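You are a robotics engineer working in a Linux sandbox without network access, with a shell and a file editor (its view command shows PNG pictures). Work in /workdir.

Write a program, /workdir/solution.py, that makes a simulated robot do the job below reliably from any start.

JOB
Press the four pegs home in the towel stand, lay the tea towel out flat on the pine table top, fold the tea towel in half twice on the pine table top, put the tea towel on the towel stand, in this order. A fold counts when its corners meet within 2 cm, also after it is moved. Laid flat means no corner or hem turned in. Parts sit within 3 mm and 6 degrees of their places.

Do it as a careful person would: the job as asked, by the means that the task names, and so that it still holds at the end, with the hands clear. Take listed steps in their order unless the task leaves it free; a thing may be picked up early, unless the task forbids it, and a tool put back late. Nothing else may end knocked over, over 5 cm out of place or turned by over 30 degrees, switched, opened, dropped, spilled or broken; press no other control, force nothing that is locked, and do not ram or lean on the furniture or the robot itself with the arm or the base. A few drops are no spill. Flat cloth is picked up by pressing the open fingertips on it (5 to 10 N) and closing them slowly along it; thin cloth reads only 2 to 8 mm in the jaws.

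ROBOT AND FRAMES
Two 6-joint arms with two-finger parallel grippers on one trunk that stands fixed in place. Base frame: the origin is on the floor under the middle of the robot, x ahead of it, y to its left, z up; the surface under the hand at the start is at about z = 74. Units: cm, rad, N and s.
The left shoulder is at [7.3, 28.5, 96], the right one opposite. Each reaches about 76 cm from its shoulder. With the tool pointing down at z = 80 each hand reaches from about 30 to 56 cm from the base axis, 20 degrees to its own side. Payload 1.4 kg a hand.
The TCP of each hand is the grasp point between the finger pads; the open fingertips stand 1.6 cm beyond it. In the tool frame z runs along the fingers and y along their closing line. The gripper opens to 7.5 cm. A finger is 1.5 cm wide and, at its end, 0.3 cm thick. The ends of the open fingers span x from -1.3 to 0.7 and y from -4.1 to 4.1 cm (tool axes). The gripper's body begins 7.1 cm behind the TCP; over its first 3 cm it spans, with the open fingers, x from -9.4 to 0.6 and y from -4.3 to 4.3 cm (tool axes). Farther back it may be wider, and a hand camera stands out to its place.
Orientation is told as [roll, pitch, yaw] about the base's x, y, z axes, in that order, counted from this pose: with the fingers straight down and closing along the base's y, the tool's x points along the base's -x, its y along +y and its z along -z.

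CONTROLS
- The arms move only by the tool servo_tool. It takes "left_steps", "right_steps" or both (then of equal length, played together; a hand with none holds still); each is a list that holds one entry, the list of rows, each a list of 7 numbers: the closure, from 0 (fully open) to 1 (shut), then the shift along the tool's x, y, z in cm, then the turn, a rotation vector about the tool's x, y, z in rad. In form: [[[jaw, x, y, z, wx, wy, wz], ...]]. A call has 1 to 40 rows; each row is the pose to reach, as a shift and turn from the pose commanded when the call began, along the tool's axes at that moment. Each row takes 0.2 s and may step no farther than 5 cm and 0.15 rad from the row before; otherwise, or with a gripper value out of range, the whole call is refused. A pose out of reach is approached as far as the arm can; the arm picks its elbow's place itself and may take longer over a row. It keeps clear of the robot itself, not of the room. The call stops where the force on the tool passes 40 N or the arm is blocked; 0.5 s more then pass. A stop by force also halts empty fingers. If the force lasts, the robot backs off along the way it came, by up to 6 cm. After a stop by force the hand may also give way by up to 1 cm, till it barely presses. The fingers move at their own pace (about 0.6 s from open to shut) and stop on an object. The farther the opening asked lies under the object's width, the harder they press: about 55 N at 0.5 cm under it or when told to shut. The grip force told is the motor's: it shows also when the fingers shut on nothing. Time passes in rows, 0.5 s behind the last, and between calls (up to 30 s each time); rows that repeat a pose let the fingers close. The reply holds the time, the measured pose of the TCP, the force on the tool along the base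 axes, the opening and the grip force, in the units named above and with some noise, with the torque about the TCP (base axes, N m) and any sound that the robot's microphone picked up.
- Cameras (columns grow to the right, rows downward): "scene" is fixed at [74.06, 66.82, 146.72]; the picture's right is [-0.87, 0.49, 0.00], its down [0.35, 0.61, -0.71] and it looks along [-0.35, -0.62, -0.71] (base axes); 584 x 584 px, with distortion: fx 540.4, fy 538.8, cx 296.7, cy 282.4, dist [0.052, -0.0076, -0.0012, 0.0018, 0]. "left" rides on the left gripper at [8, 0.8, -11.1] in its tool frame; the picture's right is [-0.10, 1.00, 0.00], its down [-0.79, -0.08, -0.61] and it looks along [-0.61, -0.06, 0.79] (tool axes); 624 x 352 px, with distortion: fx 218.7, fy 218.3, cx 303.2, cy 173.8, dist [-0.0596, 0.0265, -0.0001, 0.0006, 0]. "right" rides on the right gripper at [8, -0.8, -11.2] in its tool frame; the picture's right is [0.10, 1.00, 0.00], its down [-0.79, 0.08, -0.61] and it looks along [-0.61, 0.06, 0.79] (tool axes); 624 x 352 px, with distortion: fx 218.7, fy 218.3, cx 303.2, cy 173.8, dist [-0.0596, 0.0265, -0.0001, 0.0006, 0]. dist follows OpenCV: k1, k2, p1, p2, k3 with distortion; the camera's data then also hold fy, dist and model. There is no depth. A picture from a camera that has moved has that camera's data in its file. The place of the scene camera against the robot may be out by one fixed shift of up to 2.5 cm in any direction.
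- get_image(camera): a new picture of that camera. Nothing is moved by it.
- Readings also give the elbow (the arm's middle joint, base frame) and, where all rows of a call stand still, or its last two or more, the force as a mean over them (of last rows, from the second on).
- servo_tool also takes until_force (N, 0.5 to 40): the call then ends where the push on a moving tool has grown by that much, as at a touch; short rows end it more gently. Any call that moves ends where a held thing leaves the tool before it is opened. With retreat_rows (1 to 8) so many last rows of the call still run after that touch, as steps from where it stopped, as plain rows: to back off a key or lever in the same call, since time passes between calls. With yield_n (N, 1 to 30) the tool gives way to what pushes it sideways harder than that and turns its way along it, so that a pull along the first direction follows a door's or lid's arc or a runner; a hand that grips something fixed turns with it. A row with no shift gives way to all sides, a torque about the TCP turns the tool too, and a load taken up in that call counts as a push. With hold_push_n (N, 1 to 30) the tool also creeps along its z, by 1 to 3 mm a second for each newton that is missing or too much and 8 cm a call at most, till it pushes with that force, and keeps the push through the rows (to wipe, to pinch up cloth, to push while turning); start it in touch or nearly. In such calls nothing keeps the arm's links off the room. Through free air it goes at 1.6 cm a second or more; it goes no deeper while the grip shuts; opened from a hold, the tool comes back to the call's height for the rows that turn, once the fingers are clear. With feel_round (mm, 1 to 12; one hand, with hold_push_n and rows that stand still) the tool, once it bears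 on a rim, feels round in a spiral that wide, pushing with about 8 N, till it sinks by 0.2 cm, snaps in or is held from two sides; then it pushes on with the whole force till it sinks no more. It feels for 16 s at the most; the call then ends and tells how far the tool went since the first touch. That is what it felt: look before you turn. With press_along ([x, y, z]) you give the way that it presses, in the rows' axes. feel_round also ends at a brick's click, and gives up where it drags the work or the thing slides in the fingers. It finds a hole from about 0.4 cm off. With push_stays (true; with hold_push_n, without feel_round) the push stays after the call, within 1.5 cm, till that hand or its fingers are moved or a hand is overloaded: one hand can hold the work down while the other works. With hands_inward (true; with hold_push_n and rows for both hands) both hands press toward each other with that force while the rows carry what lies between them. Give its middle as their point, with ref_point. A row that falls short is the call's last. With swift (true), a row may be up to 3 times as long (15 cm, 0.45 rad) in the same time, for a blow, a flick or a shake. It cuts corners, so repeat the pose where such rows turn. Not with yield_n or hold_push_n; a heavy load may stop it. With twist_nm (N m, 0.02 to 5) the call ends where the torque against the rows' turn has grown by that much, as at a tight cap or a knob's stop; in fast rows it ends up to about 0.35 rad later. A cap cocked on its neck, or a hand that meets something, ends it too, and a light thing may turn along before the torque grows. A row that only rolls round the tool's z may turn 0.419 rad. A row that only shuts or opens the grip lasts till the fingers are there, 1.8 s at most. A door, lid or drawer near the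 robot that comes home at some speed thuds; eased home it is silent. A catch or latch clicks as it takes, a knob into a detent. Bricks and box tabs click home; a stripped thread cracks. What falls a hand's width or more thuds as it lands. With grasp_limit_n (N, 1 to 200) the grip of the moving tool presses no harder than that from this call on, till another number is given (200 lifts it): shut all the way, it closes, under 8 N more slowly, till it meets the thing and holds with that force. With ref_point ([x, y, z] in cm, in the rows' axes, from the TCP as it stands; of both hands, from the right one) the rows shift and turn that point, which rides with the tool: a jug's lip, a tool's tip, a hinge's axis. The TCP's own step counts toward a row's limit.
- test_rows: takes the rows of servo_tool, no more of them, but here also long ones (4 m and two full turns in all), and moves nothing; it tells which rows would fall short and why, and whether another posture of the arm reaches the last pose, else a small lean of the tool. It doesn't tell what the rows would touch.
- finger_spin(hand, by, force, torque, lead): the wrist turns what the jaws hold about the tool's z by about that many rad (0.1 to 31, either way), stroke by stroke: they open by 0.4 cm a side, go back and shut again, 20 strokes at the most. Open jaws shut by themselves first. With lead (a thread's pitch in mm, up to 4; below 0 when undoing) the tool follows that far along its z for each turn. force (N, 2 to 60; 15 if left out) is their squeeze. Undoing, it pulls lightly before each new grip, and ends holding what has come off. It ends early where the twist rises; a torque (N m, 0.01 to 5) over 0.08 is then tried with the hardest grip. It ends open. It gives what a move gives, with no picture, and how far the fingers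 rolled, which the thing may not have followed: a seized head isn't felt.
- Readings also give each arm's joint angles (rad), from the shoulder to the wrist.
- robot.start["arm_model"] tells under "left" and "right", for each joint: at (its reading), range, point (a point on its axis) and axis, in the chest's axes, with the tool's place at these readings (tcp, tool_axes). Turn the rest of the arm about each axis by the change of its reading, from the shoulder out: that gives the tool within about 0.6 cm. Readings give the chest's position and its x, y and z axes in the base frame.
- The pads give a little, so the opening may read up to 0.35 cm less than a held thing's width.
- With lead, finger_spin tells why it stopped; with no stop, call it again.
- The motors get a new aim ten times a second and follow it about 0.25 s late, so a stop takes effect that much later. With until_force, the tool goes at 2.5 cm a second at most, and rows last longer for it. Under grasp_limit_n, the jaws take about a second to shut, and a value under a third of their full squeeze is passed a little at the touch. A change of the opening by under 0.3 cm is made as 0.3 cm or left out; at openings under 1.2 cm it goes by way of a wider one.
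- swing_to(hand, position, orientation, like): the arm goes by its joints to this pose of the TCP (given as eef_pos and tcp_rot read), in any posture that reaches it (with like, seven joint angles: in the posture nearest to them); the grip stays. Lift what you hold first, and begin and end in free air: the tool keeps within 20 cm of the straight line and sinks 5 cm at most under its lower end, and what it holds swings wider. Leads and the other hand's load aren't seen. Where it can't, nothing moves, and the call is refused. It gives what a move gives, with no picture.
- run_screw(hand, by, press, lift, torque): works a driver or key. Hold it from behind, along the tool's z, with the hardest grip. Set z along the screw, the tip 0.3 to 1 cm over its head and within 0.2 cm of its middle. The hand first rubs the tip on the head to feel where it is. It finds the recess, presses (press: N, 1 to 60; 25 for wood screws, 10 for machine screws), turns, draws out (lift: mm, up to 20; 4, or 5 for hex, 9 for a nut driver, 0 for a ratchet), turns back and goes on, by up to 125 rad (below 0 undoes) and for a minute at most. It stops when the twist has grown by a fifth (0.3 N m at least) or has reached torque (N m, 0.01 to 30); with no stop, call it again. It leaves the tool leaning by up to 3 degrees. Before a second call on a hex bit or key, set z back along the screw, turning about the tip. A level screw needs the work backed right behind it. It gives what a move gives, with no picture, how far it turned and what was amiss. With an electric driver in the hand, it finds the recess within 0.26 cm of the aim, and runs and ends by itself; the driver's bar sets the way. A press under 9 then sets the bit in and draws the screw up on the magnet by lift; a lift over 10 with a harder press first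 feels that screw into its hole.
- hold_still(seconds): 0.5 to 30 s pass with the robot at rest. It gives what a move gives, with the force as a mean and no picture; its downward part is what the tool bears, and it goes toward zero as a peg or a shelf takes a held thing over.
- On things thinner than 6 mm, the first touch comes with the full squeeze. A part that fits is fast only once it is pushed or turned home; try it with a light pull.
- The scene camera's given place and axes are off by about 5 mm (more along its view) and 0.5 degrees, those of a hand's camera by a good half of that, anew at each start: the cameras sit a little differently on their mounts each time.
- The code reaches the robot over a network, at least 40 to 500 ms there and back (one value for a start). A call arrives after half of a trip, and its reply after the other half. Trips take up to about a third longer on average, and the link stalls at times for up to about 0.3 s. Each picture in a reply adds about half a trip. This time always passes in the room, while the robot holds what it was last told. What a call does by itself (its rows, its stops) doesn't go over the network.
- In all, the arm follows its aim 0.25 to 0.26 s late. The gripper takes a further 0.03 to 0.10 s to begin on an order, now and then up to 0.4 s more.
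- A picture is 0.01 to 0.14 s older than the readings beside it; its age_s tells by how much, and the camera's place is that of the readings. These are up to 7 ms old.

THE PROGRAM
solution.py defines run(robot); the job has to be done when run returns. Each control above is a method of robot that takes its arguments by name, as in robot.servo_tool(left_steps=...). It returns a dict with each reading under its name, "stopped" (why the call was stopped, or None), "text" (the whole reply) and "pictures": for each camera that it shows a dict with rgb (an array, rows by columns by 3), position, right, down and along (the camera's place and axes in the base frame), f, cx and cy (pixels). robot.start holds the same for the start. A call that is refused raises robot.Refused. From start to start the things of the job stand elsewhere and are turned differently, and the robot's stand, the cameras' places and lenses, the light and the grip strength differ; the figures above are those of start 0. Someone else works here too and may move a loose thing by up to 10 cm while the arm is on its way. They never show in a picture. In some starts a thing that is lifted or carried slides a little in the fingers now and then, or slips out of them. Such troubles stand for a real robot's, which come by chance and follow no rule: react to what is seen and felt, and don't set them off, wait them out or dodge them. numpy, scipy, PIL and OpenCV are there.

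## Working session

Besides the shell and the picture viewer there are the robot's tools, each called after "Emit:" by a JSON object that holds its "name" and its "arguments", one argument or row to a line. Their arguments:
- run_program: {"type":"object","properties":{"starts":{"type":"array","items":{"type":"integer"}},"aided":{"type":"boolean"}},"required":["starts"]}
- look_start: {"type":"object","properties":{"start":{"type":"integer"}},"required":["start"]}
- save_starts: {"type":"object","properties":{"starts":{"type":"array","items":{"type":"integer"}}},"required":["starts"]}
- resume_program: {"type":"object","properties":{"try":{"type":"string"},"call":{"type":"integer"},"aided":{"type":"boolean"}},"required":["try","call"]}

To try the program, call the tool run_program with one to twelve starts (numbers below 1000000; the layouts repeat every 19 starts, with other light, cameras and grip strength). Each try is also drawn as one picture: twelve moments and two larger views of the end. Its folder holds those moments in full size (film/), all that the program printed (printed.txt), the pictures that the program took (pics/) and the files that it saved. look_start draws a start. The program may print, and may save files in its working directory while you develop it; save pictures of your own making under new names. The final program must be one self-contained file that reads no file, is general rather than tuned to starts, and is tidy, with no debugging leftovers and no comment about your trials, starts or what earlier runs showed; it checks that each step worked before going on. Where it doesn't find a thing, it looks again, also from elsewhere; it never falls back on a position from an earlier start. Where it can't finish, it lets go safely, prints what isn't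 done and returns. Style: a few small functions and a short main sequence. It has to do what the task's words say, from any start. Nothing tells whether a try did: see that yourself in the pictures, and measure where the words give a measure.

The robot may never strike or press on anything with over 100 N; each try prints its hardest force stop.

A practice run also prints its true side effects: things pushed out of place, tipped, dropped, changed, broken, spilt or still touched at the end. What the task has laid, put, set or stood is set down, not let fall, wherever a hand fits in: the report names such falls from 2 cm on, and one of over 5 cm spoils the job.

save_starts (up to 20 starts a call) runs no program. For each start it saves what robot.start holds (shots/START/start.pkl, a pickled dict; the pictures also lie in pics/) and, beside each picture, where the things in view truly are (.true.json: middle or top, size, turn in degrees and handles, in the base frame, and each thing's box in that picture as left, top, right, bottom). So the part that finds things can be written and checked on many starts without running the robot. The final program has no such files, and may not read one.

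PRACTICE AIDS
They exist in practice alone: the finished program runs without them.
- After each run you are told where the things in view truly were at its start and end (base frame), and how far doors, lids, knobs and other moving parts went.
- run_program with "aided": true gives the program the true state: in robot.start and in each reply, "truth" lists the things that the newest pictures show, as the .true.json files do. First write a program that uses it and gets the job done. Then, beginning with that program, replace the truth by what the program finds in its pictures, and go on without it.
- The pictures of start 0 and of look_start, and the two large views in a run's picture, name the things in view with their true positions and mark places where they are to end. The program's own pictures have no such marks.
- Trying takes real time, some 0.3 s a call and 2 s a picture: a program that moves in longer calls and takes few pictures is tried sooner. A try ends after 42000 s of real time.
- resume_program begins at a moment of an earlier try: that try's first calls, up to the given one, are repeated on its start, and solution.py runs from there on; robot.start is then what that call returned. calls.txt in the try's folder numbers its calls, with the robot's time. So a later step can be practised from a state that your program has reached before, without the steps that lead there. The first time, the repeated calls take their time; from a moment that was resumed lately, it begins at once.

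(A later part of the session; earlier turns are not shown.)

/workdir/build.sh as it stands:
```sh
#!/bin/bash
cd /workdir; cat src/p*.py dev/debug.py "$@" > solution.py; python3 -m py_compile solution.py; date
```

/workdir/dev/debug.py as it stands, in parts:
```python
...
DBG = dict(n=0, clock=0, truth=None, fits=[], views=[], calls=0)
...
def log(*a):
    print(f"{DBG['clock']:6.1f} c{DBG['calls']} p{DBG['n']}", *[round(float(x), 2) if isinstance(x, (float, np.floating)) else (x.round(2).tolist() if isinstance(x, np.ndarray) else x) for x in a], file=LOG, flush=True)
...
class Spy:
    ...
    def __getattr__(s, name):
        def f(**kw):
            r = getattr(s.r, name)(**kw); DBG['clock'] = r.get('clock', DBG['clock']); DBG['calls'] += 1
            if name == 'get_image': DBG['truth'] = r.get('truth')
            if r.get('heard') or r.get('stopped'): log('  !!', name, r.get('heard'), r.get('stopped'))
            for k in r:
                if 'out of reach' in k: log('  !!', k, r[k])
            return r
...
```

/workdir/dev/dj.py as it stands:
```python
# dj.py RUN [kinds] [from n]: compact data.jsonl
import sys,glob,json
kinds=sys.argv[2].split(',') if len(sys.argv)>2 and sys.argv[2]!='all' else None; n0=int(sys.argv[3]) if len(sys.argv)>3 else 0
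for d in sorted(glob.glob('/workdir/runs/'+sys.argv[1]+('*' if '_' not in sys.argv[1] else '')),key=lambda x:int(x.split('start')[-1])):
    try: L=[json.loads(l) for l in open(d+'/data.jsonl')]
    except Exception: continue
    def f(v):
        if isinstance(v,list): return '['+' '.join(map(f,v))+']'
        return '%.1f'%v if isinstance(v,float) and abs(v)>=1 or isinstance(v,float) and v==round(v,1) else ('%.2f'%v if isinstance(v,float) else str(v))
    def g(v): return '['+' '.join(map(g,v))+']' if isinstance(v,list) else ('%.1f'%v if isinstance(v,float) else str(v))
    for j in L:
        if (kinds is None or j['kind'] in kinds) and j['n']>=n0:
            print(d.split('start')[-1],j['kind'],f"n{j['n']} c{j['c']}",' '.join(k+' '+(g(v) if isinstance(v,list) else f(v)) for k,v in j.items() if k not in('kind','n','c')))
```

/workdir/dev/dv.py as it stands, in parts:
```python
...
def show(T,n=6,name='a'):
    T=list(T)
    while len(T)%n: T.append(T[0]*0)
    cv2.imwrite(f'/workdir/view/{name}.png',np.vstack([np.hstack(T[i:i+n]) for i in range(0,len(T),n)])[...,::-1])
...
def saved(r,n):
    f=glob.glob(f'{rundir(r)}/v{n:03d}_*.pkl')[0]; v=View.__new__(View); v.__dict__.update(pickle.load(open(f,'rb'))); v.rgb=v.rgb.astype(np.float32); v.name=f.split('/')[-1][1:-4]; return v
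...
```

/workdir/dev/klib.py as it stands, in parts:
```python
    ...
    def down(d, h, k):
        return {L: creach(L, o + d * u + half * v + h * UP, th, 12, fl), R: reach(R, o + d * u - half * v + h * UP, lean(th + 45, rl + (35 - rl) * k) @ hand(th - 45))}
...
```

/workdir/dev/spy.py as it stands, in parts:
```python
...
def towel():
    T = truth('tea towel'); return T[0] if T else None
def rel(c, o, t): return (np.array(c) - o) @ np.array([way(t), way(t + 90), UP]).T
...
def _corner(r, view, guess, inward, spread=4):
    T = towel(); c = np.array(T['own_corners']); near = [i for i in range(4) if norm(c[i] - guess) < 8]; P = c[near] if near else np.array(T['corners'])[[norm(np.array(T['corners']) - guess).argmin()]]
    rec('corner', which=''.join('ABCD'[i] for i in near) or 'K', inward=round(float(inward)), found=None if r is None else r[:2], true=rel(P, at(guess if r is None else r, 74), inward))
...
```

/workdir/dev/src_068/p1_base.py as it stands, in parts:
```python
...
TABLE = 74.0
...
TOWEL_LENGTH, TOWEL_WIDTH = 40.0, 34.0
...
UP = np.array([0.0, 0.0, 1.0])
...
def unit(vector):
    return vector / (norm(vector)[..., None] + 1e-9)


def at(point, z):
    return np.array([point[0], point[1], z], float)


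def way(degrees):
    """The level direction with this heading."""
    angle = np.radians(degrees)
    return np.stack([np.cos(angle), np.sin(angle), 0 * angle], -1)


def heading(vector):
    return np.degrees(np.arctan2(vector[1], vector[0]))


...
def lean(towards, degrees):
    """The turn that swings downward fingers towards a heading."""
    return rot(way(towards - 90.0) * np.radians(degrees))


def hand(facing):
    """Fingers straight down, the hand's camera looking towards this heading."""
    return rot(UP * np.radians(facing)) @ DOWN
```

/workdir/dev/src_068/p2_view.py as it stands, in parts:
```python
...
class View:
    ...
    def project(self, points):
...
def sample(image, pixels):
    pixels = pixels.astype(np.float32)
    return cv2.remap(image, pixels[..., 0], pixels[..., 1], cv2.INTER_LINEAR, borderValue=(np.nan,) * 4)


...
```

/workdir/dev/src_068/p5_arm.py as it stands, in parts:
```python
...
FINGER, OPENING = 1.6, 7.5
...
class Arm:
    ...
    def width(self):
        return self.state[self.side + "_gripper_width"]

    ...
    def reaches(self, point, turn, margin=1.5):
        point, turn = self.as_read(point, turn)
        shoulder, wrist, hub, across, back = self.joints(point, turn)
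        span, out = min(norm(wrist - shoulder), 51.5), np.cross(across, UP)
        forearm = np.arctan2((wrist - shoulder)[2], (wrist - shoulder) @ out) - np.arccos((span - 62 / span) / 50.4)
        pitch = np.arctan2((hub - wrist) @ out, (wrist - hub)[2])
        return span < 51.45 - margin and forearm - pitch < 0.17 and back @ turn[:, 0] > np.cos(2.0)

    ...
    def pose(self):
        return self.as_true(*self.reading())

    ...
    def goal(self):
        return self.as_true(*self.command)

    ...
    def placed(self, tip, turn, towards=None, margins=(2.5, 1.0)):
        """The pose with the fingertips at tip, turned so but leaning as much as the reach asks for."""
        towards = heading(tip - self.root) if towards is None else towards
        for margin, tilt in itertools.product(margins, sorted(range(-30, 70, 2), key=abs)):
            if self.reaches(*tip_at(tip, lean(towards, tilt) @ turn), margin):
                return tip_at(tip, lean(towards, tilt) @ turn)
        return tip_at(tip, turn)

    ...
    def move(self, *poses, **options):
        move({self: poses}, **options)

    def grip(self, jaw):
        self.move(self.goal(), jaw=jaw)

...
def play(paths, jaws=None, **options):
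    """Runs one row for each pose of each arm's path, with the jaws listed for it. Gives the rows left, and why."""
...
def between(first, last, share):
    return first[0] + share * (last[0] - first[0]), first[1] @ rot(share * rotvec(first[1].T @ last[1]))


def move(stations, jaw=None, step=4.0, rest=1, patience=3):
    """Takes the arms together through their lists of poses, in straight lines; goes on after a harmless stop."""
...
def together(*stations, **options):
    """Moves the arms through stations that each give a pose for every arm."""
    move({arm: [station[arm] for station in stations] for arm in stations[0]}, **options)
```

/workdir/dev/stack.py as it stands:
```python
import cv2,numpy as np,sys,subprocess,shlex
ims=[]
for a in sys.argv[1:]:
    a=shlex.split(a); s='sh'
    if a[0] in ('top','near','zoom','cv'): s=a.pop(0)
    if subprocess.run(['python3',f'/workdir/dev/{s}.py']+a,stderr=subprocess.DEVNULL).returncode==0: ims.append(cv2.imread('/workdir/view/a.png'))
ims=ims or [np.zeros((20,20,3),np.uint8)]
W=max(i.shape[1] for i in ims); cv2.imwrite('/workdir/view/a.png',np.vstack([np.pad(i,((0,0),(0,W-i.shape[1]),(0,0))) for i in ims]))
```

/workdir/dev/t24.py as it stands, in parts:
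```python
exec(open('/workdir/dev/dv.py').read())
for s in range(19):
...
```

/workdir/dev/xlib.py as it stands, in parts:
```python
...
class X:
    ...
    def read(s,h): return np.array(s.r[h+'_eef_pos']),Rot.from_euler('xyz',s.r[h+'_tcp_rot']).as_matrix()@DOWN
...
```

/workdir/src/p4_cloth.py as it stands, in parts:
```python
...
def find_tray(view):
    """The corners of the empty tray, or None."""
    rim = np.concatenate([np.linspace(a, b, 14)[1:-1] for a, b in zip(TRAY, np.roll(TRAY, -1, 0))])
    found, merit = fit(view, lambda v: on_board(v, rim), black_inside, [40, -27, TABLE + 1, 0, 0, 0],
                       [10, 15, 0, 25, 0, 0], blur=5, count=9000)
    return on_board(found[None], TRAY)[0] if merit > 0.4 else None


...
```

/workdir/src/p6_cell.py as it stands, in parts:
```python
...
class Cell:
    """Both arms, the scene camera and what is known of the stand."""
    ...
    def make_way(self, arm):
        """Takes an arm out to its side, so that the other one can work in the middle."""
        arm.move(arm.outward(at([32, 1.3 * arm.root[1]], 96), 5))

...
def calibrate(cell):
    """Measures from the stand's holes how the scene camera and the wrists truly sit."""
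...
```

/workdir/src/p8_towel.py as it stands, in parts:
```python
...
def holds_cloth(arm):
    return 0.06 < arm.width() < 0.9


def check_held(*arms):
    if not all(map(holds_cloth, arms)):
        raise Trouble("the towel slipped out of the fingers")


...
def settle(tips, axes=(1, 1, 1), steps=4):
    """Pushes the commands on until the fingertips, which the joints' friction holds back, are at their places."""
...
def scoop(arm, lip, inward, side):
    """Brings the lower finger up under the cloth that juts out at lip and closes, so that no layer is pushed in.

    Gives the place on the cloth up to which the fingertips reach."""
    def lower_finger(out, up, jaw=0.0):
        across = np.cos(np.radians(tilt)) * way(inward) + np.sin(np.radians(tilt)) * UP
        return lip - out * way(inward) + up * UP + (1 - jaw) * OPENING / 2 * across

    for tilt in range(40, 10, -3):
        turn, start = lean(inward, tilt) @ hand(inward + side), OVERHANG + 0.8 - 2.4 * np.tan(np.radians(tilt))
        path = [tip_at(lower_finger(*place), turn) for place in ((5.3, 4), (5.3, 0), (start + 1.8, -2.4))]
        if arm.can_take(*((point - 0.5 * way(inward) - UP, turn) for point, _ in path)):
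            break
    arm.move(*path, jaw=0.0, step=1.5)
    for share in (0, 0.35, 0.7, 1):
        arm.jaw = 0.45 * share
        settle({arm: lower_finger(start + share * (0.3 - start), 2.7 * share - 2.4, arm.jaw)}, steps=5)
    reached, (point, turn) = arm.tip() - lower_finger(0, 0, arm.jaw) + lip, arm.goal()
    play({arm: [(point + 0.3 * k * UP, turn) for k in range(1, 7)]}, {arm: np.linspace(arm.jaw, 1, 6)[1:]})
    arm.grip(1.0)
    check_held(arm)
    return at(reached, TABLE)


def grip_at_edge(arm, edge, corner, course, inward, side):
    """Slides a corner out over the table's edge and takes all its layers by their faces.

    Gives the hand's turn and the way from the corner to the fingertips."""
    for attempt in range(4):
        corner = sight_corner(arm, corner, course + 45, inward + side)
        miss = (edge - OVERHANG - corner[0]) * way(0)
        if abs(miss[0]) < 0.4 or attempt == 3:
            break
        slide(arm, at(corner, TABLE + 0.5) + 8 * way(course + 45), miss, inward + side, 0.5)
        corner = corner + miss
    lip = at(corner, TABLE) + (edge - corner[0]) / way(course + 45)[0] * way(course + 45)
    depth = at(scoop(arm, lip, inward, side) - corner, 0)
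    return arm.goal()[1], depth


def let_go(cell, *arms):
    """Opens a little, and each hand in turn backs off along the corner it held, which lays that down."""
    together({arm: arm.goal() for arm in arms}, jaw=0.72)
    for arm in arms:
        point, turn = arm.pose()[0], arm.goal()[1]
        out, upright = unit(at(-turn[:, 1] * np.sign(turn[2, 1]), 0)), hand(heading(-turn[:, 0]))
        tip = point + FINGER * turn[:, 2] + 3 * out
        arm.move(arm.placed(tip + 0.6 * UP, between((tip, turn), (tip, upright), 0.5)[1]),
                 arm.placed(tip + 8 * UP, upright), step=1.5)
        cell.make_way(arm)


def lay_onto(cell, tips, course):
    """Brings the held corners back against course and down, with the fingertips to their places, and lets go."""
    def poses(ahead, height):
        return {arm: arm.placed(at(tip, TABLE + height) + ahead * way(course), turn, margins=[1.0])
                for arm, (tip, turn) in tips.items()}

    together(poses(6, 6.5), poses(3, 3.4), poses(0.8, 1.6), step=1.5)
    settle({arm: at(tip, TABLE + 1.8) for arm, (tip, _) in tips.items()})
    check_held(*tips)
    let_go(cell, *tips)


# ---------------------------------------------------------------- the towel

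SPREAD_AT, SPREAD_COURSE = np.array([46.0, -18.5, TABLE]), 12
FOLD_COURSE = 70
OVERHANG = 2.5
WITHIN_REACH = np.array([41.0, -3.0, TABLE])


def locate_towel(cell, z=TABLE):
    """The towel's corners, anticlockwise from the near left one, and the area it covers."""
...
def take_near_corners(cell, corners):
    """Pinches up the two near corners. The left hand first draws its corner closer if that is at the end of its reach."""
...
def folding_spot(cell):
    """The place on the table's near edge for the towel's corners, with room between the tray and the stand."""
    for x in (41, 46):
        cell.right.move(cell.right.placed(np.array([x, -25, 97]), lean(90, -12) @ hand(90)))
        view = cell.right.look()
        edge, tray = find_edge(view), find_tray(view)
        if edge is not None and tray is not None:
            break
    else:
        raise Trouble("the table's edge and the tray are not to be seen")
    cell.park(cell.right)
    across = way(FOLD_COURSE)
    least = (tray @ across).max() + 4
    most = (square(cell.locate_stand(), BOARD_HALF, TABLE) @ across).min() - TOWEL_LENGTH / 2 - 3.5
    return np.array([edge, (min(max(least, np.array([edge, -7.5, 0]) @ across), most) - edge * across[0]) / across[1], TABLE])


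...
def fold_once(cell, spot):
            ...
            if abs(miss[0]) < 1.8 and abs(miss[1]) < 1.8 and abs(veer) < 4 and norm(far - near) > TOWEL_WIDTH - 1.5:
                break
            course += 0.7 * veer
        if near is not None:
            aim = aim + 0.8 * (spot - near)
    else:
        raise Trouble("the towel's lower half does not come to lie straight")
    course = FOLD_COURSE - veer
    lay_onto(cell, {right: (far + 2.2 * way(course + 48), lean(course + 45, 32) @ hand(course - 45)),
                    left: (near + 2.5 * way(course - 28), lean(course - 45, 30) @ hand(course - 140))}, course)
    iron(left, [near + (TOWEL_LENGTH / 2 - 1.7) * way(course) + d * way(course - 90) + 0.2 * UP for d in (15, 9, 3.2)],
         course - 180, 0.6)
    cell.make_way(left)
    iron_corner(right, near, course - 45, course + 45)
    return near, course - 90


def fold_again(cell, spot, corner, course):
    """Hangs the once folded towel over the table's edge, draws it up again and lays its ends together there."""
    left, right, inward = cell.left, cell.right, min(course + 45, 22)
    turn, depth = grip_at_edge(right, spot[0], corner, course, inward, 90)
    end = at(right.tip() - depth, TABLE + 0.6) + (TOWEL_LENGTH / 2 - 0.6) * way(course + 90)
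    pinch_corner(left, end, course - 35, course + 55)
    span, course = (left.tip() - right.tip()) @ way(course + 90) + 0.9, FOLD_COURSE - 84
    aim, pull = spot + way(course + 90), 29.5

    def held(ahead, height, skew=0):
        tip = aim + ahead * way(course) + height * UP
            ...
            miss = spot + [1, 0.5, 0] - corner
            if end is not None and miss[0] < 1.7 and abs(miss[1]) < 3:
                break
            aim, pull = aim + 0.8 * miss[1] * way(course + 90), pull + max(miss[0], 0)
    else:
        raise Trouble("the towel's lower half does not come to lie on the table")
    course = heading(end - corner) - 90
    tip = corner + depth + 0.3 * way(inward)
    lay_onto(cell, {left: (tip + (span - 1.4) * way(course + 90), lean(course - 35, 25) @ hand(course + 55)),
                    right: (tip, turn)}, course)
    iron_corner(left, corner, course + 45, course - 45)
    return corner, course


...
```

```bash
cd /workdir && python3 - <<'EOF'
import json,glob,numpy as np
np.set_printoptions(precision=1,suppress=True,linewidth=200)
def R(t): a=np.radians(t); return np.array([[np.cos(a),np.sin(a),0],[-np.sin(a),np.cos(a),0],[0,0,1]])
for s in (0,2,4,7,8,11):
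    L=[json.loads(l) for l in open(f'runs/084_start{s}/data.jsonl')]
    f=[j for j in L if j['kind']=='fold1'][0]; fl=[j for j in L if j['kind']=='flop'][0]; M=R(f['course'])
    for j in [j for j in L if j['kind']=='release']:
        a=np.array(j['at'])@R(j['t'])@M.T; k=1 if j['side']=='right' else 0
        print(s,j['side'][0],'jaw',np.array(j['jaws'][0]),'tip-low',-a[1][:2],'top-low',a[0]-a[1],'open',M@fl['opened'][k],'back',M@fl['backed'][k],'lowmoved',(M@(np.array(fl['opened'])+fl['backed'])[3-k])[:2])
EOF
python3 dev/stack.py "cv 084_start0:93,084_start4:89,084_start8:93 - 200" "084_start0 94,95 500 full" 2>&1 | tail -1; ls runs/084_start0/v09*; python3 dev/dj.py 084_start0 corner,release,fold1 88 | cut -c1-110
```

```text
0 r jaw [ 0.2 -0.  -1.3] tip-low [1.7 1.8] top-low [0.8 2.  2.6] open [ 0.1 -0.1 -0.6] back [-0.6 -0.  -0.7] lowmoved [-0.   0.3]
0 l jaw [ 0.5  0.1 -0.3] tip-low [ 2.7 -0.9] top-low [ 3.1 -0.5  2.2] open [-1.5  0.6 -0.1] back [-1.   0.8 -1. ] lowmoved [-0.4  0.7]
2 r jaw [ 0.1  0.3 -2. ] tip-low [2.  1.2] top-low [0.8 1.4 3.2] open [-0.8 -0.5 -1.9] back [-0.1 -0.  -0.3] lowmoved [0. 0.]
2 l jaw [ 0.3 -0.1 -1.2] tip-low [ 1.7 -2. ] top-low [ 1.5 -1.3  2.7] open [-0.5  0.5 -0.7] back [-0.6  0.5 -1. ] lowmoved [0. 0.]
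4 r jaw [ 0.3 -0.1 -1.2] tip-low [1.7 1.6] top-low [0.7 1.6 2.5] open [-0.5 -0.4 -1.2] back [0. 0. 0.] lowmoved [0. 0.]
4 l jaw [-0.   0.3 -0.8] tip-low [ 1.4 -1.4] top-low [ 1.3 -1.3  2.6] open [-0.4  0.7 -0.5] back [-0.5  0.5 -0.9] lowmoved [0. 0.]
7 r jaw [-0.5  0.4 -1.1] tip-low [1.8 1.2] top-low [1.6 1.3 2.9] open [-0.9 -0.  -1.6] back [ 0.  -0.1 -0.1] lowmoved [0. 0.]
7 l jaw [-0.5  0.2 -0.9] tip-low [ 1.8 -1.4] top-low [ 1.2 -1.5  2.6] open [-0.5  0.8 -0.5] back [-0.5  0.5 -1.3] lowmoved [0. 0.]
8 r jaw [ 0.7  0.4 -1.6] tip-low [1.7 1.2] top-low [0.4 1.8 2.7] open [-2.1 -0.1 -1.7] back [-0.1 -0.  -0.1] lowmoved [-0.1 -0. ]
8 l jaw [0.3 0.1 0.5] tip-low [ 1.7 -1.6] top-low [ 2.1 -1.6  1.3] open [-1.3  0.3  0. ] back [-0.1  0.4 -1.1] lowmoved [0. 0.]
11 r jaw [ 0.7  0.2 -1.2] tip-low [1.6 1.8] top-low [0.6 2.3 2.3] open [ 0.  -0.6 -1.5] back [0. 0. 0.] lowmoved [0. 0.]
11 l jaw [ 0.3  0.1 -0.1] tip-low [ 2.  -1.2] top-low [ 2.2 -1.   1.9] open [-0.6  0.8 -0.1] back [-0.2  0.3 -0.4] lowmoved [0. 0.]
runs/084_start0/v090_left.pkl
runs/084_start0/v091_right.pkl
runs/084_start0/v092_left.pkl
runs/084_start0/v093_right.pkl
runs/084_start0/v094_right.pkl
runs/084_start0/v095_left.pkl
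runs/084_start0/v096_right.pkl
runs/084_start0/v097_scene.pkl
runs/084_start0/v098_scene.pkl
runs/084_start0/v099_scene.pkl
0 corner n90 c255 which D inward 25 found [31.0 -10.8] true [[0.3 0.6 0.1]]
0 corner n91 c256 which C inward 115 found [64.1 -19.1] true [[0.1 0.3 0.1]]
0 corner n92 c259 which D inward 25 found [29.3 -9.8] true [[0.3 0.6 0.1]]
0 corner n93 c260 which C inward 115 found [61.5 -20.9] true [[0.1 0.3 0.1]]
0 release n94 c265 side right which BC jaws [[0.2 -0.0 -1.3] [0.8 -2.9 0.2]] at [[-0.9 0.1 2.7] [-1.8 -1.8 0.1
0 release n95 c266 side left which AD jaws [[0.5 0.1 -0.3] [-1.5 -3.0 0.3]] at [[-0.1 0.5 2.3] [-2.5 -1.4 0.1]
0 fold1 n98 c275 AD [0.9 0.1 1.1] BC [0.3 1.6 1.3] D [28.7 -10.5 0.1] course 71.1
0 corner n100 c288 which AD inward 26 found [28.6 -9.1] true [[0.1 -0.0 1.4] [-0.2 -0.4 0.1]]
0 corner n102 c297 which AD inward 26 found [28.2 -9.1] true [[-0.0 -0.2 0.2] [-0.0 -0.7 0.1]]
0 corner n104 c305 which AD inward 26 found [27.0 -9.0] true [[-0.2 -0.3 -0.1] [-0.1 -0.7 -0.3]]
```

```bash
cd /workdir && for s in 1 2 9 11 0; do python3 dev/dj.py 084_start$s flat | cut -d' ' -f3 | tr '\n' ' '; done; echo; python3 - <<'EOF'
exec(open('dev/dv.py').read())
T=[]
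for s in (1,2,9,11,0,10):
    L=[json.loads(l) for l in open(f'runs/084_start{s}/data.jsonl')]
    n=[j['n'] for j in L if j['kind']=='flat'][0]; v=saved(f'084_start{s}',n)
    c=np.array([t for t in v.truth if t['name']=='tea towel'][0]['own_corners']); print(s,c[:,:2].round(1).tolist())
    k=4.0; xs=96-np.arange(232)/k; ys=14-np.arange(200)/k
    g=np.stack(np.meshgrid(xs,ys,indexing='ij'),-1); g=np.dstack([g,np.full(g.shape[:2],74.1)])
    o=np.nan_to_num(sample(v.rgb,v.project(g))).astype(np.uint8)
    for p in c: cv2.circle(o,(int((14-p[1])*k*16),int((96-p[0])*k*16)),24,(0,255,0),-1,cv2.LINE_AA,4)
    cv2.putText(o,str(s),(3,13),0,0.45,(0,90,255),1); T.append(o)
show(T,6)
EOF
```

```text
n81 n79 n79 n90 n78 n88 n81 
1 [[42.4, -1.4], [48.4, -34.1], [85.0, -28.0], [77.6, 4.3]]
2 [[42.0, -1.7], [48.5, -34.3], [84.4, -27.5], [80.7, 5.8]]
9 [[42.3, -1.8], [48.7, -34.6], [87.0, -27.5], [77.6, 4.4]]
11 [[41.7, -2.4], [48.7, -34.6], [84.2, -27.5], [80.3, 5.8]]
0 [[41.8, -2.1], [48.7, -34.7], [87.8, -26.8], [80.0, 6.2]]
10 [[41.5, -1.9], [48.3, -34.4], [87.5, -26.7], [79.9, 6.1]]
```

View /workdir/view/a.png

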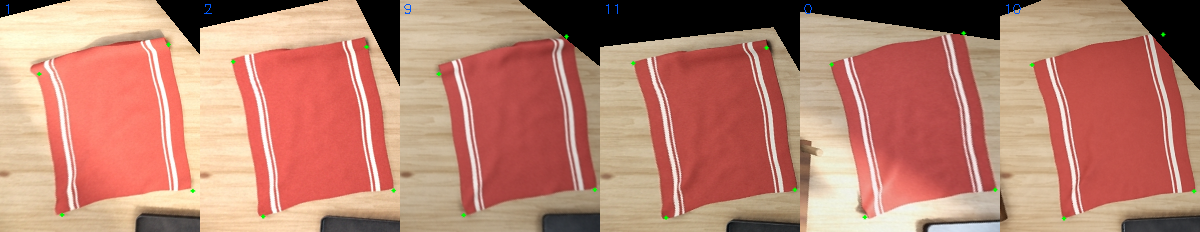

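```bash
cd /workdir
python3 - <<'EOF'
p='src/p8_towel.py'; s=open(p).read()
def rep(a,b):
    global s
    assert a in s, a
    s=s.replace(a,b)
rep("return 0.06 < arm.width() < 0.9","return 0.02 < arm.width() < 0.9")
rep("((5.3, 4), (5.3, 0), (start + 1.8, -2.4))","((4.4, 3), (4.4, 0), (start + 1.6, -2.4))")
rep("point - 0.5 * way(inward) - UP","point - 0.4 * way(inward) - 0.8 * UP")
rep("OVERHANG = 2.5","OVERHANG = 2.25")
rep("OVERHANG + 0.8 - 2.4","OVERHANG + 0.9 - 2.4")
rep("if abs(miss[0]) < 0.4 or attempt == 3:","if -0.4 - 0.5 * (attempt > 0) < miss[0] < 0.5 or attempt == 3:")
rep("min(course + 45, 22)","min(course + 45, 12)")
rep('''    for x in (41, 46):
        cell.right.move(cell.right.placed(np.array([x, -25, 97]), lean(90, -12) @ hand(90)))''','''    for place in ([41, -30], [45, -25], [38, -34]):
        cell.right.move(cell.right.placed(at(place, 97), lean(90, -12) @ hand(90)))''')
a=s.index('def lay_onto'); b=s.index('# ---------------------------------------------------------------- the towel')
s=s[:a]+'''def lay_onto(cell, tips, course):
    """Brings the held corners back against course and down, with the fingertips to their places, and lets go.

    The right hand leaves some slack until the left one has opened."""
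    left, right = cell.left, cell.right
    slack = {left: np.zeros(3), right: unit(tips[left][0] - tips[right][0])}

    def poses(ahead, height):
        return {arm: arm.placed(at(tip + slack[arm], TABLE + height) + ahead * way(course), turn, margins=[1.0])
                for arm, (tip, turn) in tips.items()}

    together(poses(6, 6.5), poses(3, 3.4), poses(0.8, 1.6), step=1.5)
    settle({arm: at(tip + slack[arm], TABLE + 1.8) for arm, (tip, _) in tips.items()})
    check_held(left, right)
    left.grip(0.72)
    settle({right: at(tips[right][0], TABLE + 1.8)})
    let_go(cell, right)
    let_go(cell, left)


'''+s[b:]
a=s.index('def let_go'); b=s.index('def lay_onto')
s=s[:a]+'''def let_go(cell, arm):
    """Opens a little and backs off along the corner, which lays that down."""
    arm.grip(0.72)
    point, turn = arm.pose()[0], arm.goal()[1]
    out, upright = unit(at(-turn[:, 1] * np.sign(turn[2, 1]), 0)), hand(heading(-turn[:, 0]))
    tip = point + FINGER * turn[:, 2] + 3 * out
    arm.move(arm.placed(tip + 0.6 * UP, between((tip, turn), (tip, upright), 0.5)[1]),
             arm.placed(tip + 8 * UP, upright), step=1.5)
    cell.make_way(arm)


'''+s[b:]
rep("far + 2.2 * way(course + 48)","far + 1.6 * way(course + 15)")
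rep("(span - 1.4)","(span - 0.9)")
open(p,'w').write(s)
p='src/p4_cloth.py'; s=open(p).read()
rep("[0] if merit > 0.4 else None","[0] if merit > 0.2 else None")
open(p,'w').write(s)
p='dev/debug.py'; s=open(p).read()
rep("            if r.get('heard')","""            w = [r.get(h + '_gripper_width') for h in ('left', 'right')]; o = DBG.get('w', w); DBG['w'] = [b if a is None else a for a, b in zip(w, o)]
            if any(a is not None and b is not None and 0.05 < b < 0.9 and a < 0.9 and abs(a - b) > 0.025 for a, b in zip(w, o)): log('  width', o, w, r.get('left_finger_force'), r.get('right_finger_force'))
            if r.get('heard')""")
open(p,'w').write(s)
EOF
python3 - <<'EOF'
exec(open('/workdir/dev/dv.py').read())
class A(Arm):
    def __init__(s,y): s.root=np.array([6.,y,96]); s.twist=np.zeros(3)
L,R=A(30),A(-30); course=12; half=15.8*way(course+90)
def ok(d,h):
    f=min(np.interp(d,[-10,28],[58,88]),np.interp(h,[20,33,41],[55,80,90])); m=SPREAD_AT+d*way(course)+h*UP; side=12+23*min(h/20,1); o=''
    for arm,sg,t in ((L,1,side),(R,-1,0)):
        turn=lean(course,f)@lean(course-90,t)@hand(course-90); p=arm.placed(m+sg*half,turn,course,[1.0]); o+='y' if arm.reaches(*p,1.0) else '-'
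    return o
for h in (55,50,46,43,40,35,28,20): print(h,' '.join(f'{d}:{ok(d,h)}' for d in (-18,-14,-10,10,20,24,26,28,30,32,34)))
EOF
```

```text
55 -18:yy -14:yy -10:yy 10:yy 20:yy 24:yy 26:yy 28:y- 30:-- 32:-- 34:--
50 -18:yy -14:yy -10:yy 10:yy 20:yy 24:yy 26:yy 28:yy 30:y- 32:-- 34:--
46 -18:yy -14:yy -10:yy 10:yy 20:yy 24:yy 26:yy 28:yy 30:y- 32:y- 34:--
43 -18:yy -14:yy -10:yy 10:yy 20:yy 24:yy 26:yy 28:yy 30:yy 32:y- 34:y-
40 -18:yy -14:yy -10:yy 10:yy 20:yy 24:yy 26:yy 28:yy 30:yy 32:y- 34:y-
35 -18:yy -14:yy -10:yy 10:yy 20:yy 24:yy 26:yy 28:yy 30:yy 32:yy 34:y-
28 -18:yy -14:yy -10:yy 10:yy 20:yy 24:yy 26:yy 28:yy 30:yy 32:yy 34:y-
20 -18:yy -14:yy -10:yy 10:yy 20:yy 24:yy 26:yy 28:yy 30:yy 32:yy 34:y-
```

```bash
cd /workdir && cat > dev/e5.py <<'EOF'
import json
OUT = open('fl.jsonl', 'w')
def sample_fling(G):
    U = G.uniform
    hA = U(38, 48); dA = U(27, 30) - 0.3 * max(hA - 43, 0); S = U(33, 41); h0 = U(42, 49); dip = U(-4, 1.5)
    p = dict(hA=hA, dA=dA, S=S, h0=h0, dip=dip, b4=U(0, 4), f4=U(0, 10), b5=U(0, 8), f5=U(5, 11), b6=U(1, 8), f6=U(4, 11), pre=int(G.integers(0, 3)))
    return p
def rows_of(p):
    d0 = p['dA'] - p['S']; R = [(d0 + p['S'] * k / 3, p['h0'] + (p['hA'] - p['h0']) * k / 3 + (p['dip'] if k < 3 else 0)) for k in (1, 2, 3)]
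    for k in '456': R.append((R[-1][0] - p['b' + k], max(R[-1][1] - p['f' + k], 16)))
    R.append((R[-1][0] - 2, max(R[-1][1] - 3, 15)))
    if p['pre'] == 0: return (d0, p['h0']), R
    return (d0 + 24, p['h0']), [(d0 + 12, p['h0'])] + [(d0, p['h0'])] * p['pre'] + R
def experiment(robot):
    cell = Cell(robot); calibrate(cell); G = np.random.default_rng(int(cell.stand[1] * 1000) + SEED)
    take_near_corners(cell, locate_towel(cell)[0])
    left, right, course = cell.left, cell.right, SPREAD_COURSE
    half = (TOWEL_WIDTH / 2 - 1.2) * way(course + 90)
    def held(ahead, height, forward=None):
        if forward is None:
            forward = min(np.interp(ahead, [-10, 28], [58, 88]), np.interp(height, [20, 33, 41], [55, 80, 90]))
        middle, side = SPREAD_AT + ahead * way(course) + height * UP, 12 + 23 * min(height / 20, 1)
        turns = (lean(course, forward) @ lean(course - 90, tilt) @ hand(course - 90) for tilt in (side, 0))
        return {arm: arm.placed(middle + sign * half, turn, course, [1.0]) for arm, sign, turn in zip((left, right), (1, -1), turns)}
    def low(ahead, height, tilt):
        middle = SPREAD_AT + ahead * way(course) + height * UP
        return {arm: arm.placed(middle + sign * half, lean(course - sign * 45, tilt) @ hand(course - 90 - sign * 45)) for arm, sign in ((left, 1), (right, -1))}
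    def far():
        T = [t for t in robot.r.get_image(camera='scene')['truth'] if t['name'] == 'tea towel'][0]; DBG['calls'] += 1
        return ((np.array(T['own_corners']) - SPREAD_AT) @ way(course)).round(1).tolist()
    for k in range(COUNT):
        p = sample_fling(G); first, R = rows_of(p)
        together(held(3, 20, 20), held(0, 44), held(*first), step=3.5, rest=8)
        check_held(left, right)
        swing = [held(*q) for q in R]; keep = left.command, right.command
        try: n, why = play({arm: [s[arm] for s in swing] for arm in (left, right)}, swift=True)
        except robot.Refused as e: left.command, right.command = keep; log('refused', str(e)[:100]); continue
        a = far()
        together(held(min(R[-1][0], 14), min(R[-1][1], 19), 45), low(min(R[-1][0], 7), 12, 29), low(2.5, 6, 19), low(0, 1.5, 15), step=3)
        print(json.dumps(dict(p=p, k=k, why=why, thrown=a, laid=far())), file=OUT, flush=True)
SEED, COUNT = 0, 40
EOF
./build.sh dev/e5.py
```

```text
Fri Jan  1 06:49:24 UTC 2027
```

Emit:
{"name": "run_program", "arguments": {
  "starts": [1,2,9,10],
  "aided": true
}}

```text
start 1: the program ran to its end; ended at 603 s after 234 calls; force stops 0; side effects: tea towel is still touched; picture: runs/086_start1/film.png
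truly, at the start (base frame, cm): towel stand middle [51.6, 34.0, 74.8], turned -111.0 degrees; pine peg middle [37.6, -23.8, 77.4], turned -94.0 degrees; pine peg middle [37.2, -29.0, 77.4], turned -94.0 degrees; pine peg middle [36.9, -34.2, 77.4], turned -94.0 degrees; pine peg middle [36.5, -39.4, 77.4], turned -94.0 degrees; tea towel middle [58.4, -30.1, 75.2], its own corners [[44.1, -16.2, 74.1], [46.0, -40.5, 74.1], [71.2, -42.8, 74.1], [70.9, -19.5, 74.1]], 48% lying open; pine table top top [69.5, 40.0, 74.0], turned -90.0 degrees; towel stand top [51.6, 34.0, 75.7], turned -111.0 degrees; peg tray middle [37.1, -31.6, 74.6], turned -94.0 degrees
truly, at the end (base frame, cm): towel stand middle [51.6, 34.0, 74.8], turned -111.0 degrees; pine peg middle [34.2, -24.6, 75.9], turned -81.0 degrees; pine peg middle [33.9, -29.7, 75.9], turned -83.0 degrees; pine peg middle [33.5, -34.5, 75.9], turned -92.0 degrees; pine peg middle [33.4, -41.3, 75.8], turned 131.0 degrees; tea towel middle [58.7, -17.0, 74.5], its own corners [[44.0, -2.6, 76.7], [49.3, -34.2, 76.4], [74.8, -32.6, 74.1], [71.0, 0.7, 74.1]], 70% lying open; pine table top top [69.5, 40.0, 74.0], turned -90.0 degrees; towel stand top [51.6, 34.0, 75.7], turned -111.0 degrees; peg tray middle [37.1, -31.6, 74.6], turned -94.0 degrees
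real s 2223

start 2: the program ran to its end; ended at 93 s after 44 calls; force stops 0; side effects: tea towel is still touched; picture: runs/086_start2/film.png
truly, at the start (base frame, cm): towel stand middle [49.7, 41.4, 74.8], turned -82.0 degrees; pine peg middle [37.3, -19.6, 77.4], turned -95.0 degrees; pine peg middle [36.9, -24.8, 77.4], turned -95.0 degrees; pine peg middle [36.5, -30.0, 77.4], turned -95.0 degrees; pine peg middle [36.0, -35.2, 77.4], turned -95.0 degrees; tea towel middle [58.4, -30.1, 75.2], its own corners [[44.1, -16.2, 74.1], [46.0, -40.5, 74.1], [71.2, -42.8, 74.1], [70.9, -19.5, 74.1]], 48% lying open; pine table top top [69.5, 40.0, 74.0], turned -90.0 degrees; towel stand top [49.7, 41.4, 75.7], turned -82.0 degrees; peg tray middle [36.7, -27.4, 74.6], turned -95.0 degrees
truly, at the end (base frame, cm): towel stand middle [49.7, 41.4, 74.8], turned -82.0 degrees; pine peg middle [33.9, -20.4, 75.9], turned -101.0 degrees; pine peg middle [33.5, -25.7, 75.9], turned -98.0 degrees; pine peg middle [36.5, -30.0, 77.4], turned -95.0 degrees; pine peg middle [36.0, -35.2, 77.4], turned -95.0 degrees; tea towel middle [60.6, -31.4, 93.4], its own corners [[55.6, -28.9, 89.1], [60.1, -31.7, 120.1], [64.8, -27.0, 82.8], [58.2, -30.8, 74.1]], 15% lying open; pine table top top [69.5, 40.0, 74.0], turned -90.0 degrees; towel stand top [49.7, 41.4, 75.7], turned -82.0 degrees
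<run_path>.Trouble: the towel slipped out of the fingers
real s 280

start 9: the program ran to its end; ended at 561 s after 231 calls; force stops 0; side effects: tea towel is still touched; picture: runs/086_start9/film.png
truly, at the start (base frame, cm): towel stand middle [50.0, 35.6, 74.8], turned -95.0 degrees; pine peg middle [37.8, -24.1, 77.4], turned -89.0 degrees; pine peg middle [37.9, -29.3, 77.4], turned -89.0 degrees; pine peg middle [38.0, -34.5, 77.4], turned -89.0 degrees; pine peg middle [38.1, -39.7, 77.4], turned -89.0 degrees; tea towel middle [58.4, -30.1, 75.2], its own corners [[44.1, -16.2, 74.1], [46.0, -40.5, 74.1], [71.2, -42.8, 74.1], [70.9, -19.5, 74.1]], 48% lying open; pine table top top [69.5, 40.0, 74.0], turned -90.0 degrees; towel stand top [50.0, 35.6, 75.7], turned -95.0 degrees; peg tray middle [37.9, -31.9, 74.6], turned -89.0 degrees
truly, at the end (base frame, cm): towel stand middle [50.0, 35.6, 74.8], turned -95.0 degrees; pine peg middle [35.1, -27.5, 75.8], turned 86.0 degrees; pine peg middle [35.5, -31.0, 75.7], turned -146.0 degrees; pine peg middle [34.3, -35.5, 76.0], turned 128.0 degrees; pine peg middle [38.1, -39.7, 77.4], turned -89.0 degrees; tea towel middle [63.8, -15.3, 74.3], its own corners [[43.6, -2.7, 76.5], [49.6, -34.4, 76.7], [77.6, -29.5, 74.1], [72.9, 3.5, 74.7]], 85% lying open; pine table top top [69.5, 40.0, 74.0], turned -90.0 degrees; towel stand top [50.0, 35.6, 75.7], turned -95.0 degrees; peg tray middle [37.9, -31.9, 74.6], turned -89.0 degrees
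real s 2094

start 10: the program ran to its end; ended at 545 s after 237 calls; force stops 0; side effects: tea towel is still touched; picture: runs/086_start10/film.png
truly, at the start (base frame, cm): towel stand middle [51.4, 29.5, 74.8], turned -75.0 degrees; pine peg middle [36.8, -19.6, 77.4], turned -87.0 degrees; pine peg middle [37.1, -24.8, 77.4], turned -87.0 degrees; pine peg middle [37.3, -30.0, 77.4], turned -87.0 degrees; pine peg middle [37.6, -35.2, 77.4], turned -87.0 degrees; tea towel middle [58.4, -30.1, 75.2], its own corners [[44.1, -16.2, 74.1], [46.0, -40.5, 74.1], [71.2, -42.8, 74.1], [70.9, -19.5, 74.1]], 48% lying open; pine table top top [69.5, 40.0, 74.0], turned -90.0 degrees; towel stand top [51.4, 29.5, 75.7], turned -75.0 degrees; peg tray middle [37.2, -27.4, 74.6], turned -87.0 degrees
truly, at the end (base frame, cm): towel stand middle [51.4, 29.5, 74.8], turned -75.0 degrees; pine peg middle [33.7, -20.5, 75.9], turned -81.0 degrees; pine peg middle [33.8, -25.6, 75.9], turned -83.0 degrees; pine peg middle [34.2, -28.1, 75.8], turned 49.0 degrees; pine peg middle [34.3, -34.5, 75.9], turned -98.0 degrees; tea towel middle [65.5, -15.2, 74.2], its own corners [[43.5, -2.3, 76.2], [49.7, -34.3, 76.8], [84.9, -28.5, 74.1], [78.0, 4.2, 74.1]], 97% lying open; pine table top top [69.5, 40.0, 74.0], turned -90.0 degrees; towel stand top [51.4, 29.5, 75.7], turned -75.0 degrees; peg tray middle [37.2, -27.4, 74.6], turned -87.0 degrees
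real s 2061
```

```bash
cd /workdir && cat > dev/fl.py <<'EOF'
import json,glob,sys,numpy as np
np.set_printoptions(precision=2,suppress=True,linewidth=200)
L=[]
for f in sorted(glob.glob(f'/workdir/runs/{sys.argv[1]}*/fl.jsonl')):
    l=[json.loads(x) for x in open(f)]; L+=l
    print(f.split('/')[-2],''.join('!' if j['why'] else '.' if min(j['laid'][2:])>36.9 else 'c' if j['laid'][3]>36.9 else 'd' if j['laid'][2]>36.9 else 'X' for j in l))
print(set((j['why'] or '')[:90] for j in L))
L=[j for j in L if not j['why']]; K=[k for k in L[0]['p'] if np.std([j['p'][k] for j in L])>1e-6]
X=np.array([[j['p'][k] for k in K] for j in L]); Z=(X-X.mean(0))/X.std(0)
print('        ',' '.join(f'{k:>5}' for k in K))
for name,y in (('thrownC',[j['thrown'][2] for j in L]),('thrownD',[j['thrown'][3] for j in L]),('flat',[10.*(min(j['laid'][2:])>36.9) for j in L])):
    w=np.linalg.lstsq(np.c_[Z,np.ones(len(Z))],np.array(y),rcond=None)[0]; print(f'{name:8}',' '.join(f'{x:5.1f}' for x in w),'sd',np.std(y).round(1),'res',np.std(y-np.c_[Z,np.ones(len(Z))]@w).round(1))
T=np.array([j['thrown'][2:] for j in L]).ravel(); F=np.array([j['laid'][2:] for j in L]).ravel()
for lo in range(30,58,3):
    m=(T>=lo)&(T<lo+3)
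    if m.any(): print(lo,m.sum(),(F[m]>36.9).mean().round(2),np.percentile(F[m],[10,50,90]))
EOF
python3 dev/fl.py 086; grep -h width runs/086*/log.txt | head
```

```text
086_start1 XXXXXX.X...XXX...XcXcXcX.XX.XXXX.XXXXXXX
086_start10 ..XcXX.XX..XcdXXXXX...X.XXXXcXXXXXdX.XXX
086_start2 X
086_start9 X.XXXXXXXXXXXXX.cXXXcXX.XXX.XcX.XX.XXXX
{''}
            hA    dA     S    h0   dip    b4    f4    b5    f5    b6    f6   pre
thrownC    0.5   1.8  -0.5  -0.7  -1.5  -1.9   0.7  -1.6   1.0  -2.4   2.1   1.2  32.4 sd 6.6 res 4.6
thrownD    1.2   2.0  -0.2  -0.6  -1.5  -1.6   0.3  -1.5   0.9  -2.4   2.2   1.4  34.0 sd 6.4 res 4.4
flat       0.3   0.5  -0.1   0.1  -0.6  -0.8  -0.3  -0.7   0.5  -1.0   1.0   1.2   2.2 sd 4.1 res 3.5
30 45 0.0 [30.2 31.2 32.3]
33 41 0.0 [33.1 34.3 35.6]
36 31 0.61 [35.6 37.2 38. ]
39 30 0.87 [35.98 39.05 40.01]
42 17 0.82 [35.92 39.1  40.1 ]
45 5 0.8 [35.76 39.1  39.34]
  34.5 c25 p9   width [0.0, 0.14] [0.0, 0.11] 39.9 54.8
  61.5 c37 p10   width [0.17, 0.11] [0.14, 0.11] 54.9 54.8
  42.3 c25 p9   width [0.0, 0.15] [0.0, 0.12] 34.3 51.4
  78.4 c38 p10   width [0.12, 0.12] [0.03, 0.12] 51.3 51.1
```

```bash
cd /workdir && python3 - <<'EOF'
import json,glob,numpy as np
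L=[dict(json.loads(x),s=f.split('start')[1].split('/')[0]) for f in sorted(glob.glob('runs/086*/fl.jsonl')) for x in open(f)]
K=list(L[0]['p']); print('  ',' '.join(f'{k:>4}' for k in K),' end   thrown  laid')
for j in sorted(L,key=lambda j:-min(j['thrown'][2:]))[:26]:
    p=j['p']; e=(p['dA']-p['b4']-p['b5']-p['b6']-2, max(p['hA']-p['f4']-p['f5']-p['f6']-3,15))
    print(f"{j['s']:>2}",' '.join(f'{p[k]:4.0f}' for k in K),'%2.0f,%2.0f'%e,j['thrown'][2:],j['laid'][2:])
for pre in (0,1,2):
    l=[j for j in L if j['p']['pre']==pre]; print(pre,len(l),np.mean([min(j['laid'][2:])>36.9 for j in l]).round(2),np.mean([j['thrown'][2:] for j in l],0).round(1))
EOF
```

```text
     hA   dA    S   h0  dip   b4   f4   b5   f5   b6   f6  pre  end   thrown  laid
 9   43   28   40   45   -1    1    7    3    7    2   10    2 20,15 [46.7, 47.3] [39.1, 37.5]
10   42   30   40   43   -4    0    8    2    6    6    7    1 19,17 [46.5, 45.5] [39.5, 39.1]
 1   43   29   34   44   -4    0    7    5   10    6    7    1 16,16 [43.3, 44.7] [39.2, 40.1]
10   41   30   40   42   -3    4    9    2    8    3    7    1 20,15 [42.4, 44.7] [35.8, 35.4]
10   41   27   36   44   -3    0    3    1    9    7    8    1 18,17 [42.9, 42.3] [39.1, 39.4]
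10   43   27   33   46   -2    1    5    3    7    2    9    2 20,19 [42.0, 43.4] [39.1, 38.9]
 1   47   29   36   49   -1    1    3    1   11    4    9    0 21,21 [41.8, 42.4] [39.0, 40.1]
 9   44   27   36   49   -2    0    6    3    6    2    9    2 20,20 [41.7, 42.2] [38.9, 39.7]
10   40   28   41   46   -2    0    1    2    8    5   10    1 19,18 [41.5, 44.3] [39.1, 39.4]
 1   41   30   38   43    1    4    7    0    7    3    9    2 21,15 [41.3, 43.7] [39.4, 37.3]
10   39   28   35   46   -3    2    1    5   11    5   10    2 14,15 [42.1, 41.0] [39.0, 39.3]
10   42   29   38   46   -0    1    4    0    9    5    5    2 21,21 [40.7, 42.2] [36.0, 36.0]
10   39   29   38   42   -3    1    4    1    5    2    6    0 24,21 [41.1, 40.6] [38.9, 35.8]
 1   38   27   35   46   -3    3    1    6    8    2   11    2 15,16 [40.3, 42.7] [39.0, 40.2]
 9   46   29   39   45    0    3    8    4   10    1    6    2 19,18 [40.2, 41.8] [38.9, 40.2]
 1   47   27   39   47   -2    3   10    3   10    6   10    1 14,15 [40.1, 41.6] [39.2, 40.3]
10   45   29   39   47   -4    2    1    2   10    4   10    0 19,22 [40.1, 42.1] [38.6, 39.1]
 1   45   29   35   46    1    0    2    0   11    7   10    1 19,19 [40.0, 42.4] [38.8, 39.4]
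 9   42   28   38   44   -4    1    9    0   11    1    8    0 24,15 [40.0, 40.4] [32.4, 33.0]
10   43   29   40   49    1    4    9    8   11    4    8    2 12,15 [39.8, 41.5] [38.9, 39.2]
 1   45   28   37   48   -1    0    4    5    9    4   10    2 17,19 [39.4, 41.4] [39.1, 40.0]
 9   40   28   35   46   -0    0    1    1    6    3    6    1 21,24 [40.0, 39.3] [38.8, 40.1]
 9   44   27   40   45   -3    4    6    6    7    2   10    1 14,18 [38.4, 39.5] [38.3, 39.3]
10   43   29   34   46   -1    0    6    7    8    3    6    2 16,20 [38.2, 39.6] [38.1, 39.1]
 1   42   28   37   44   -3    2    2    2    8    4    8    2 18,21 [38.1, 40.1] [38.0, 38.0]
 9   46   27   35   47   -1    3    5    1    5    3    9    1 19,24 [38.1, 39.0] [37.6, 37.7]
0 38 0.08 [31.8 32.7]
1 41 0.27 [32.4 34.7]
2 41 0.29 [33.1 34.5]
```

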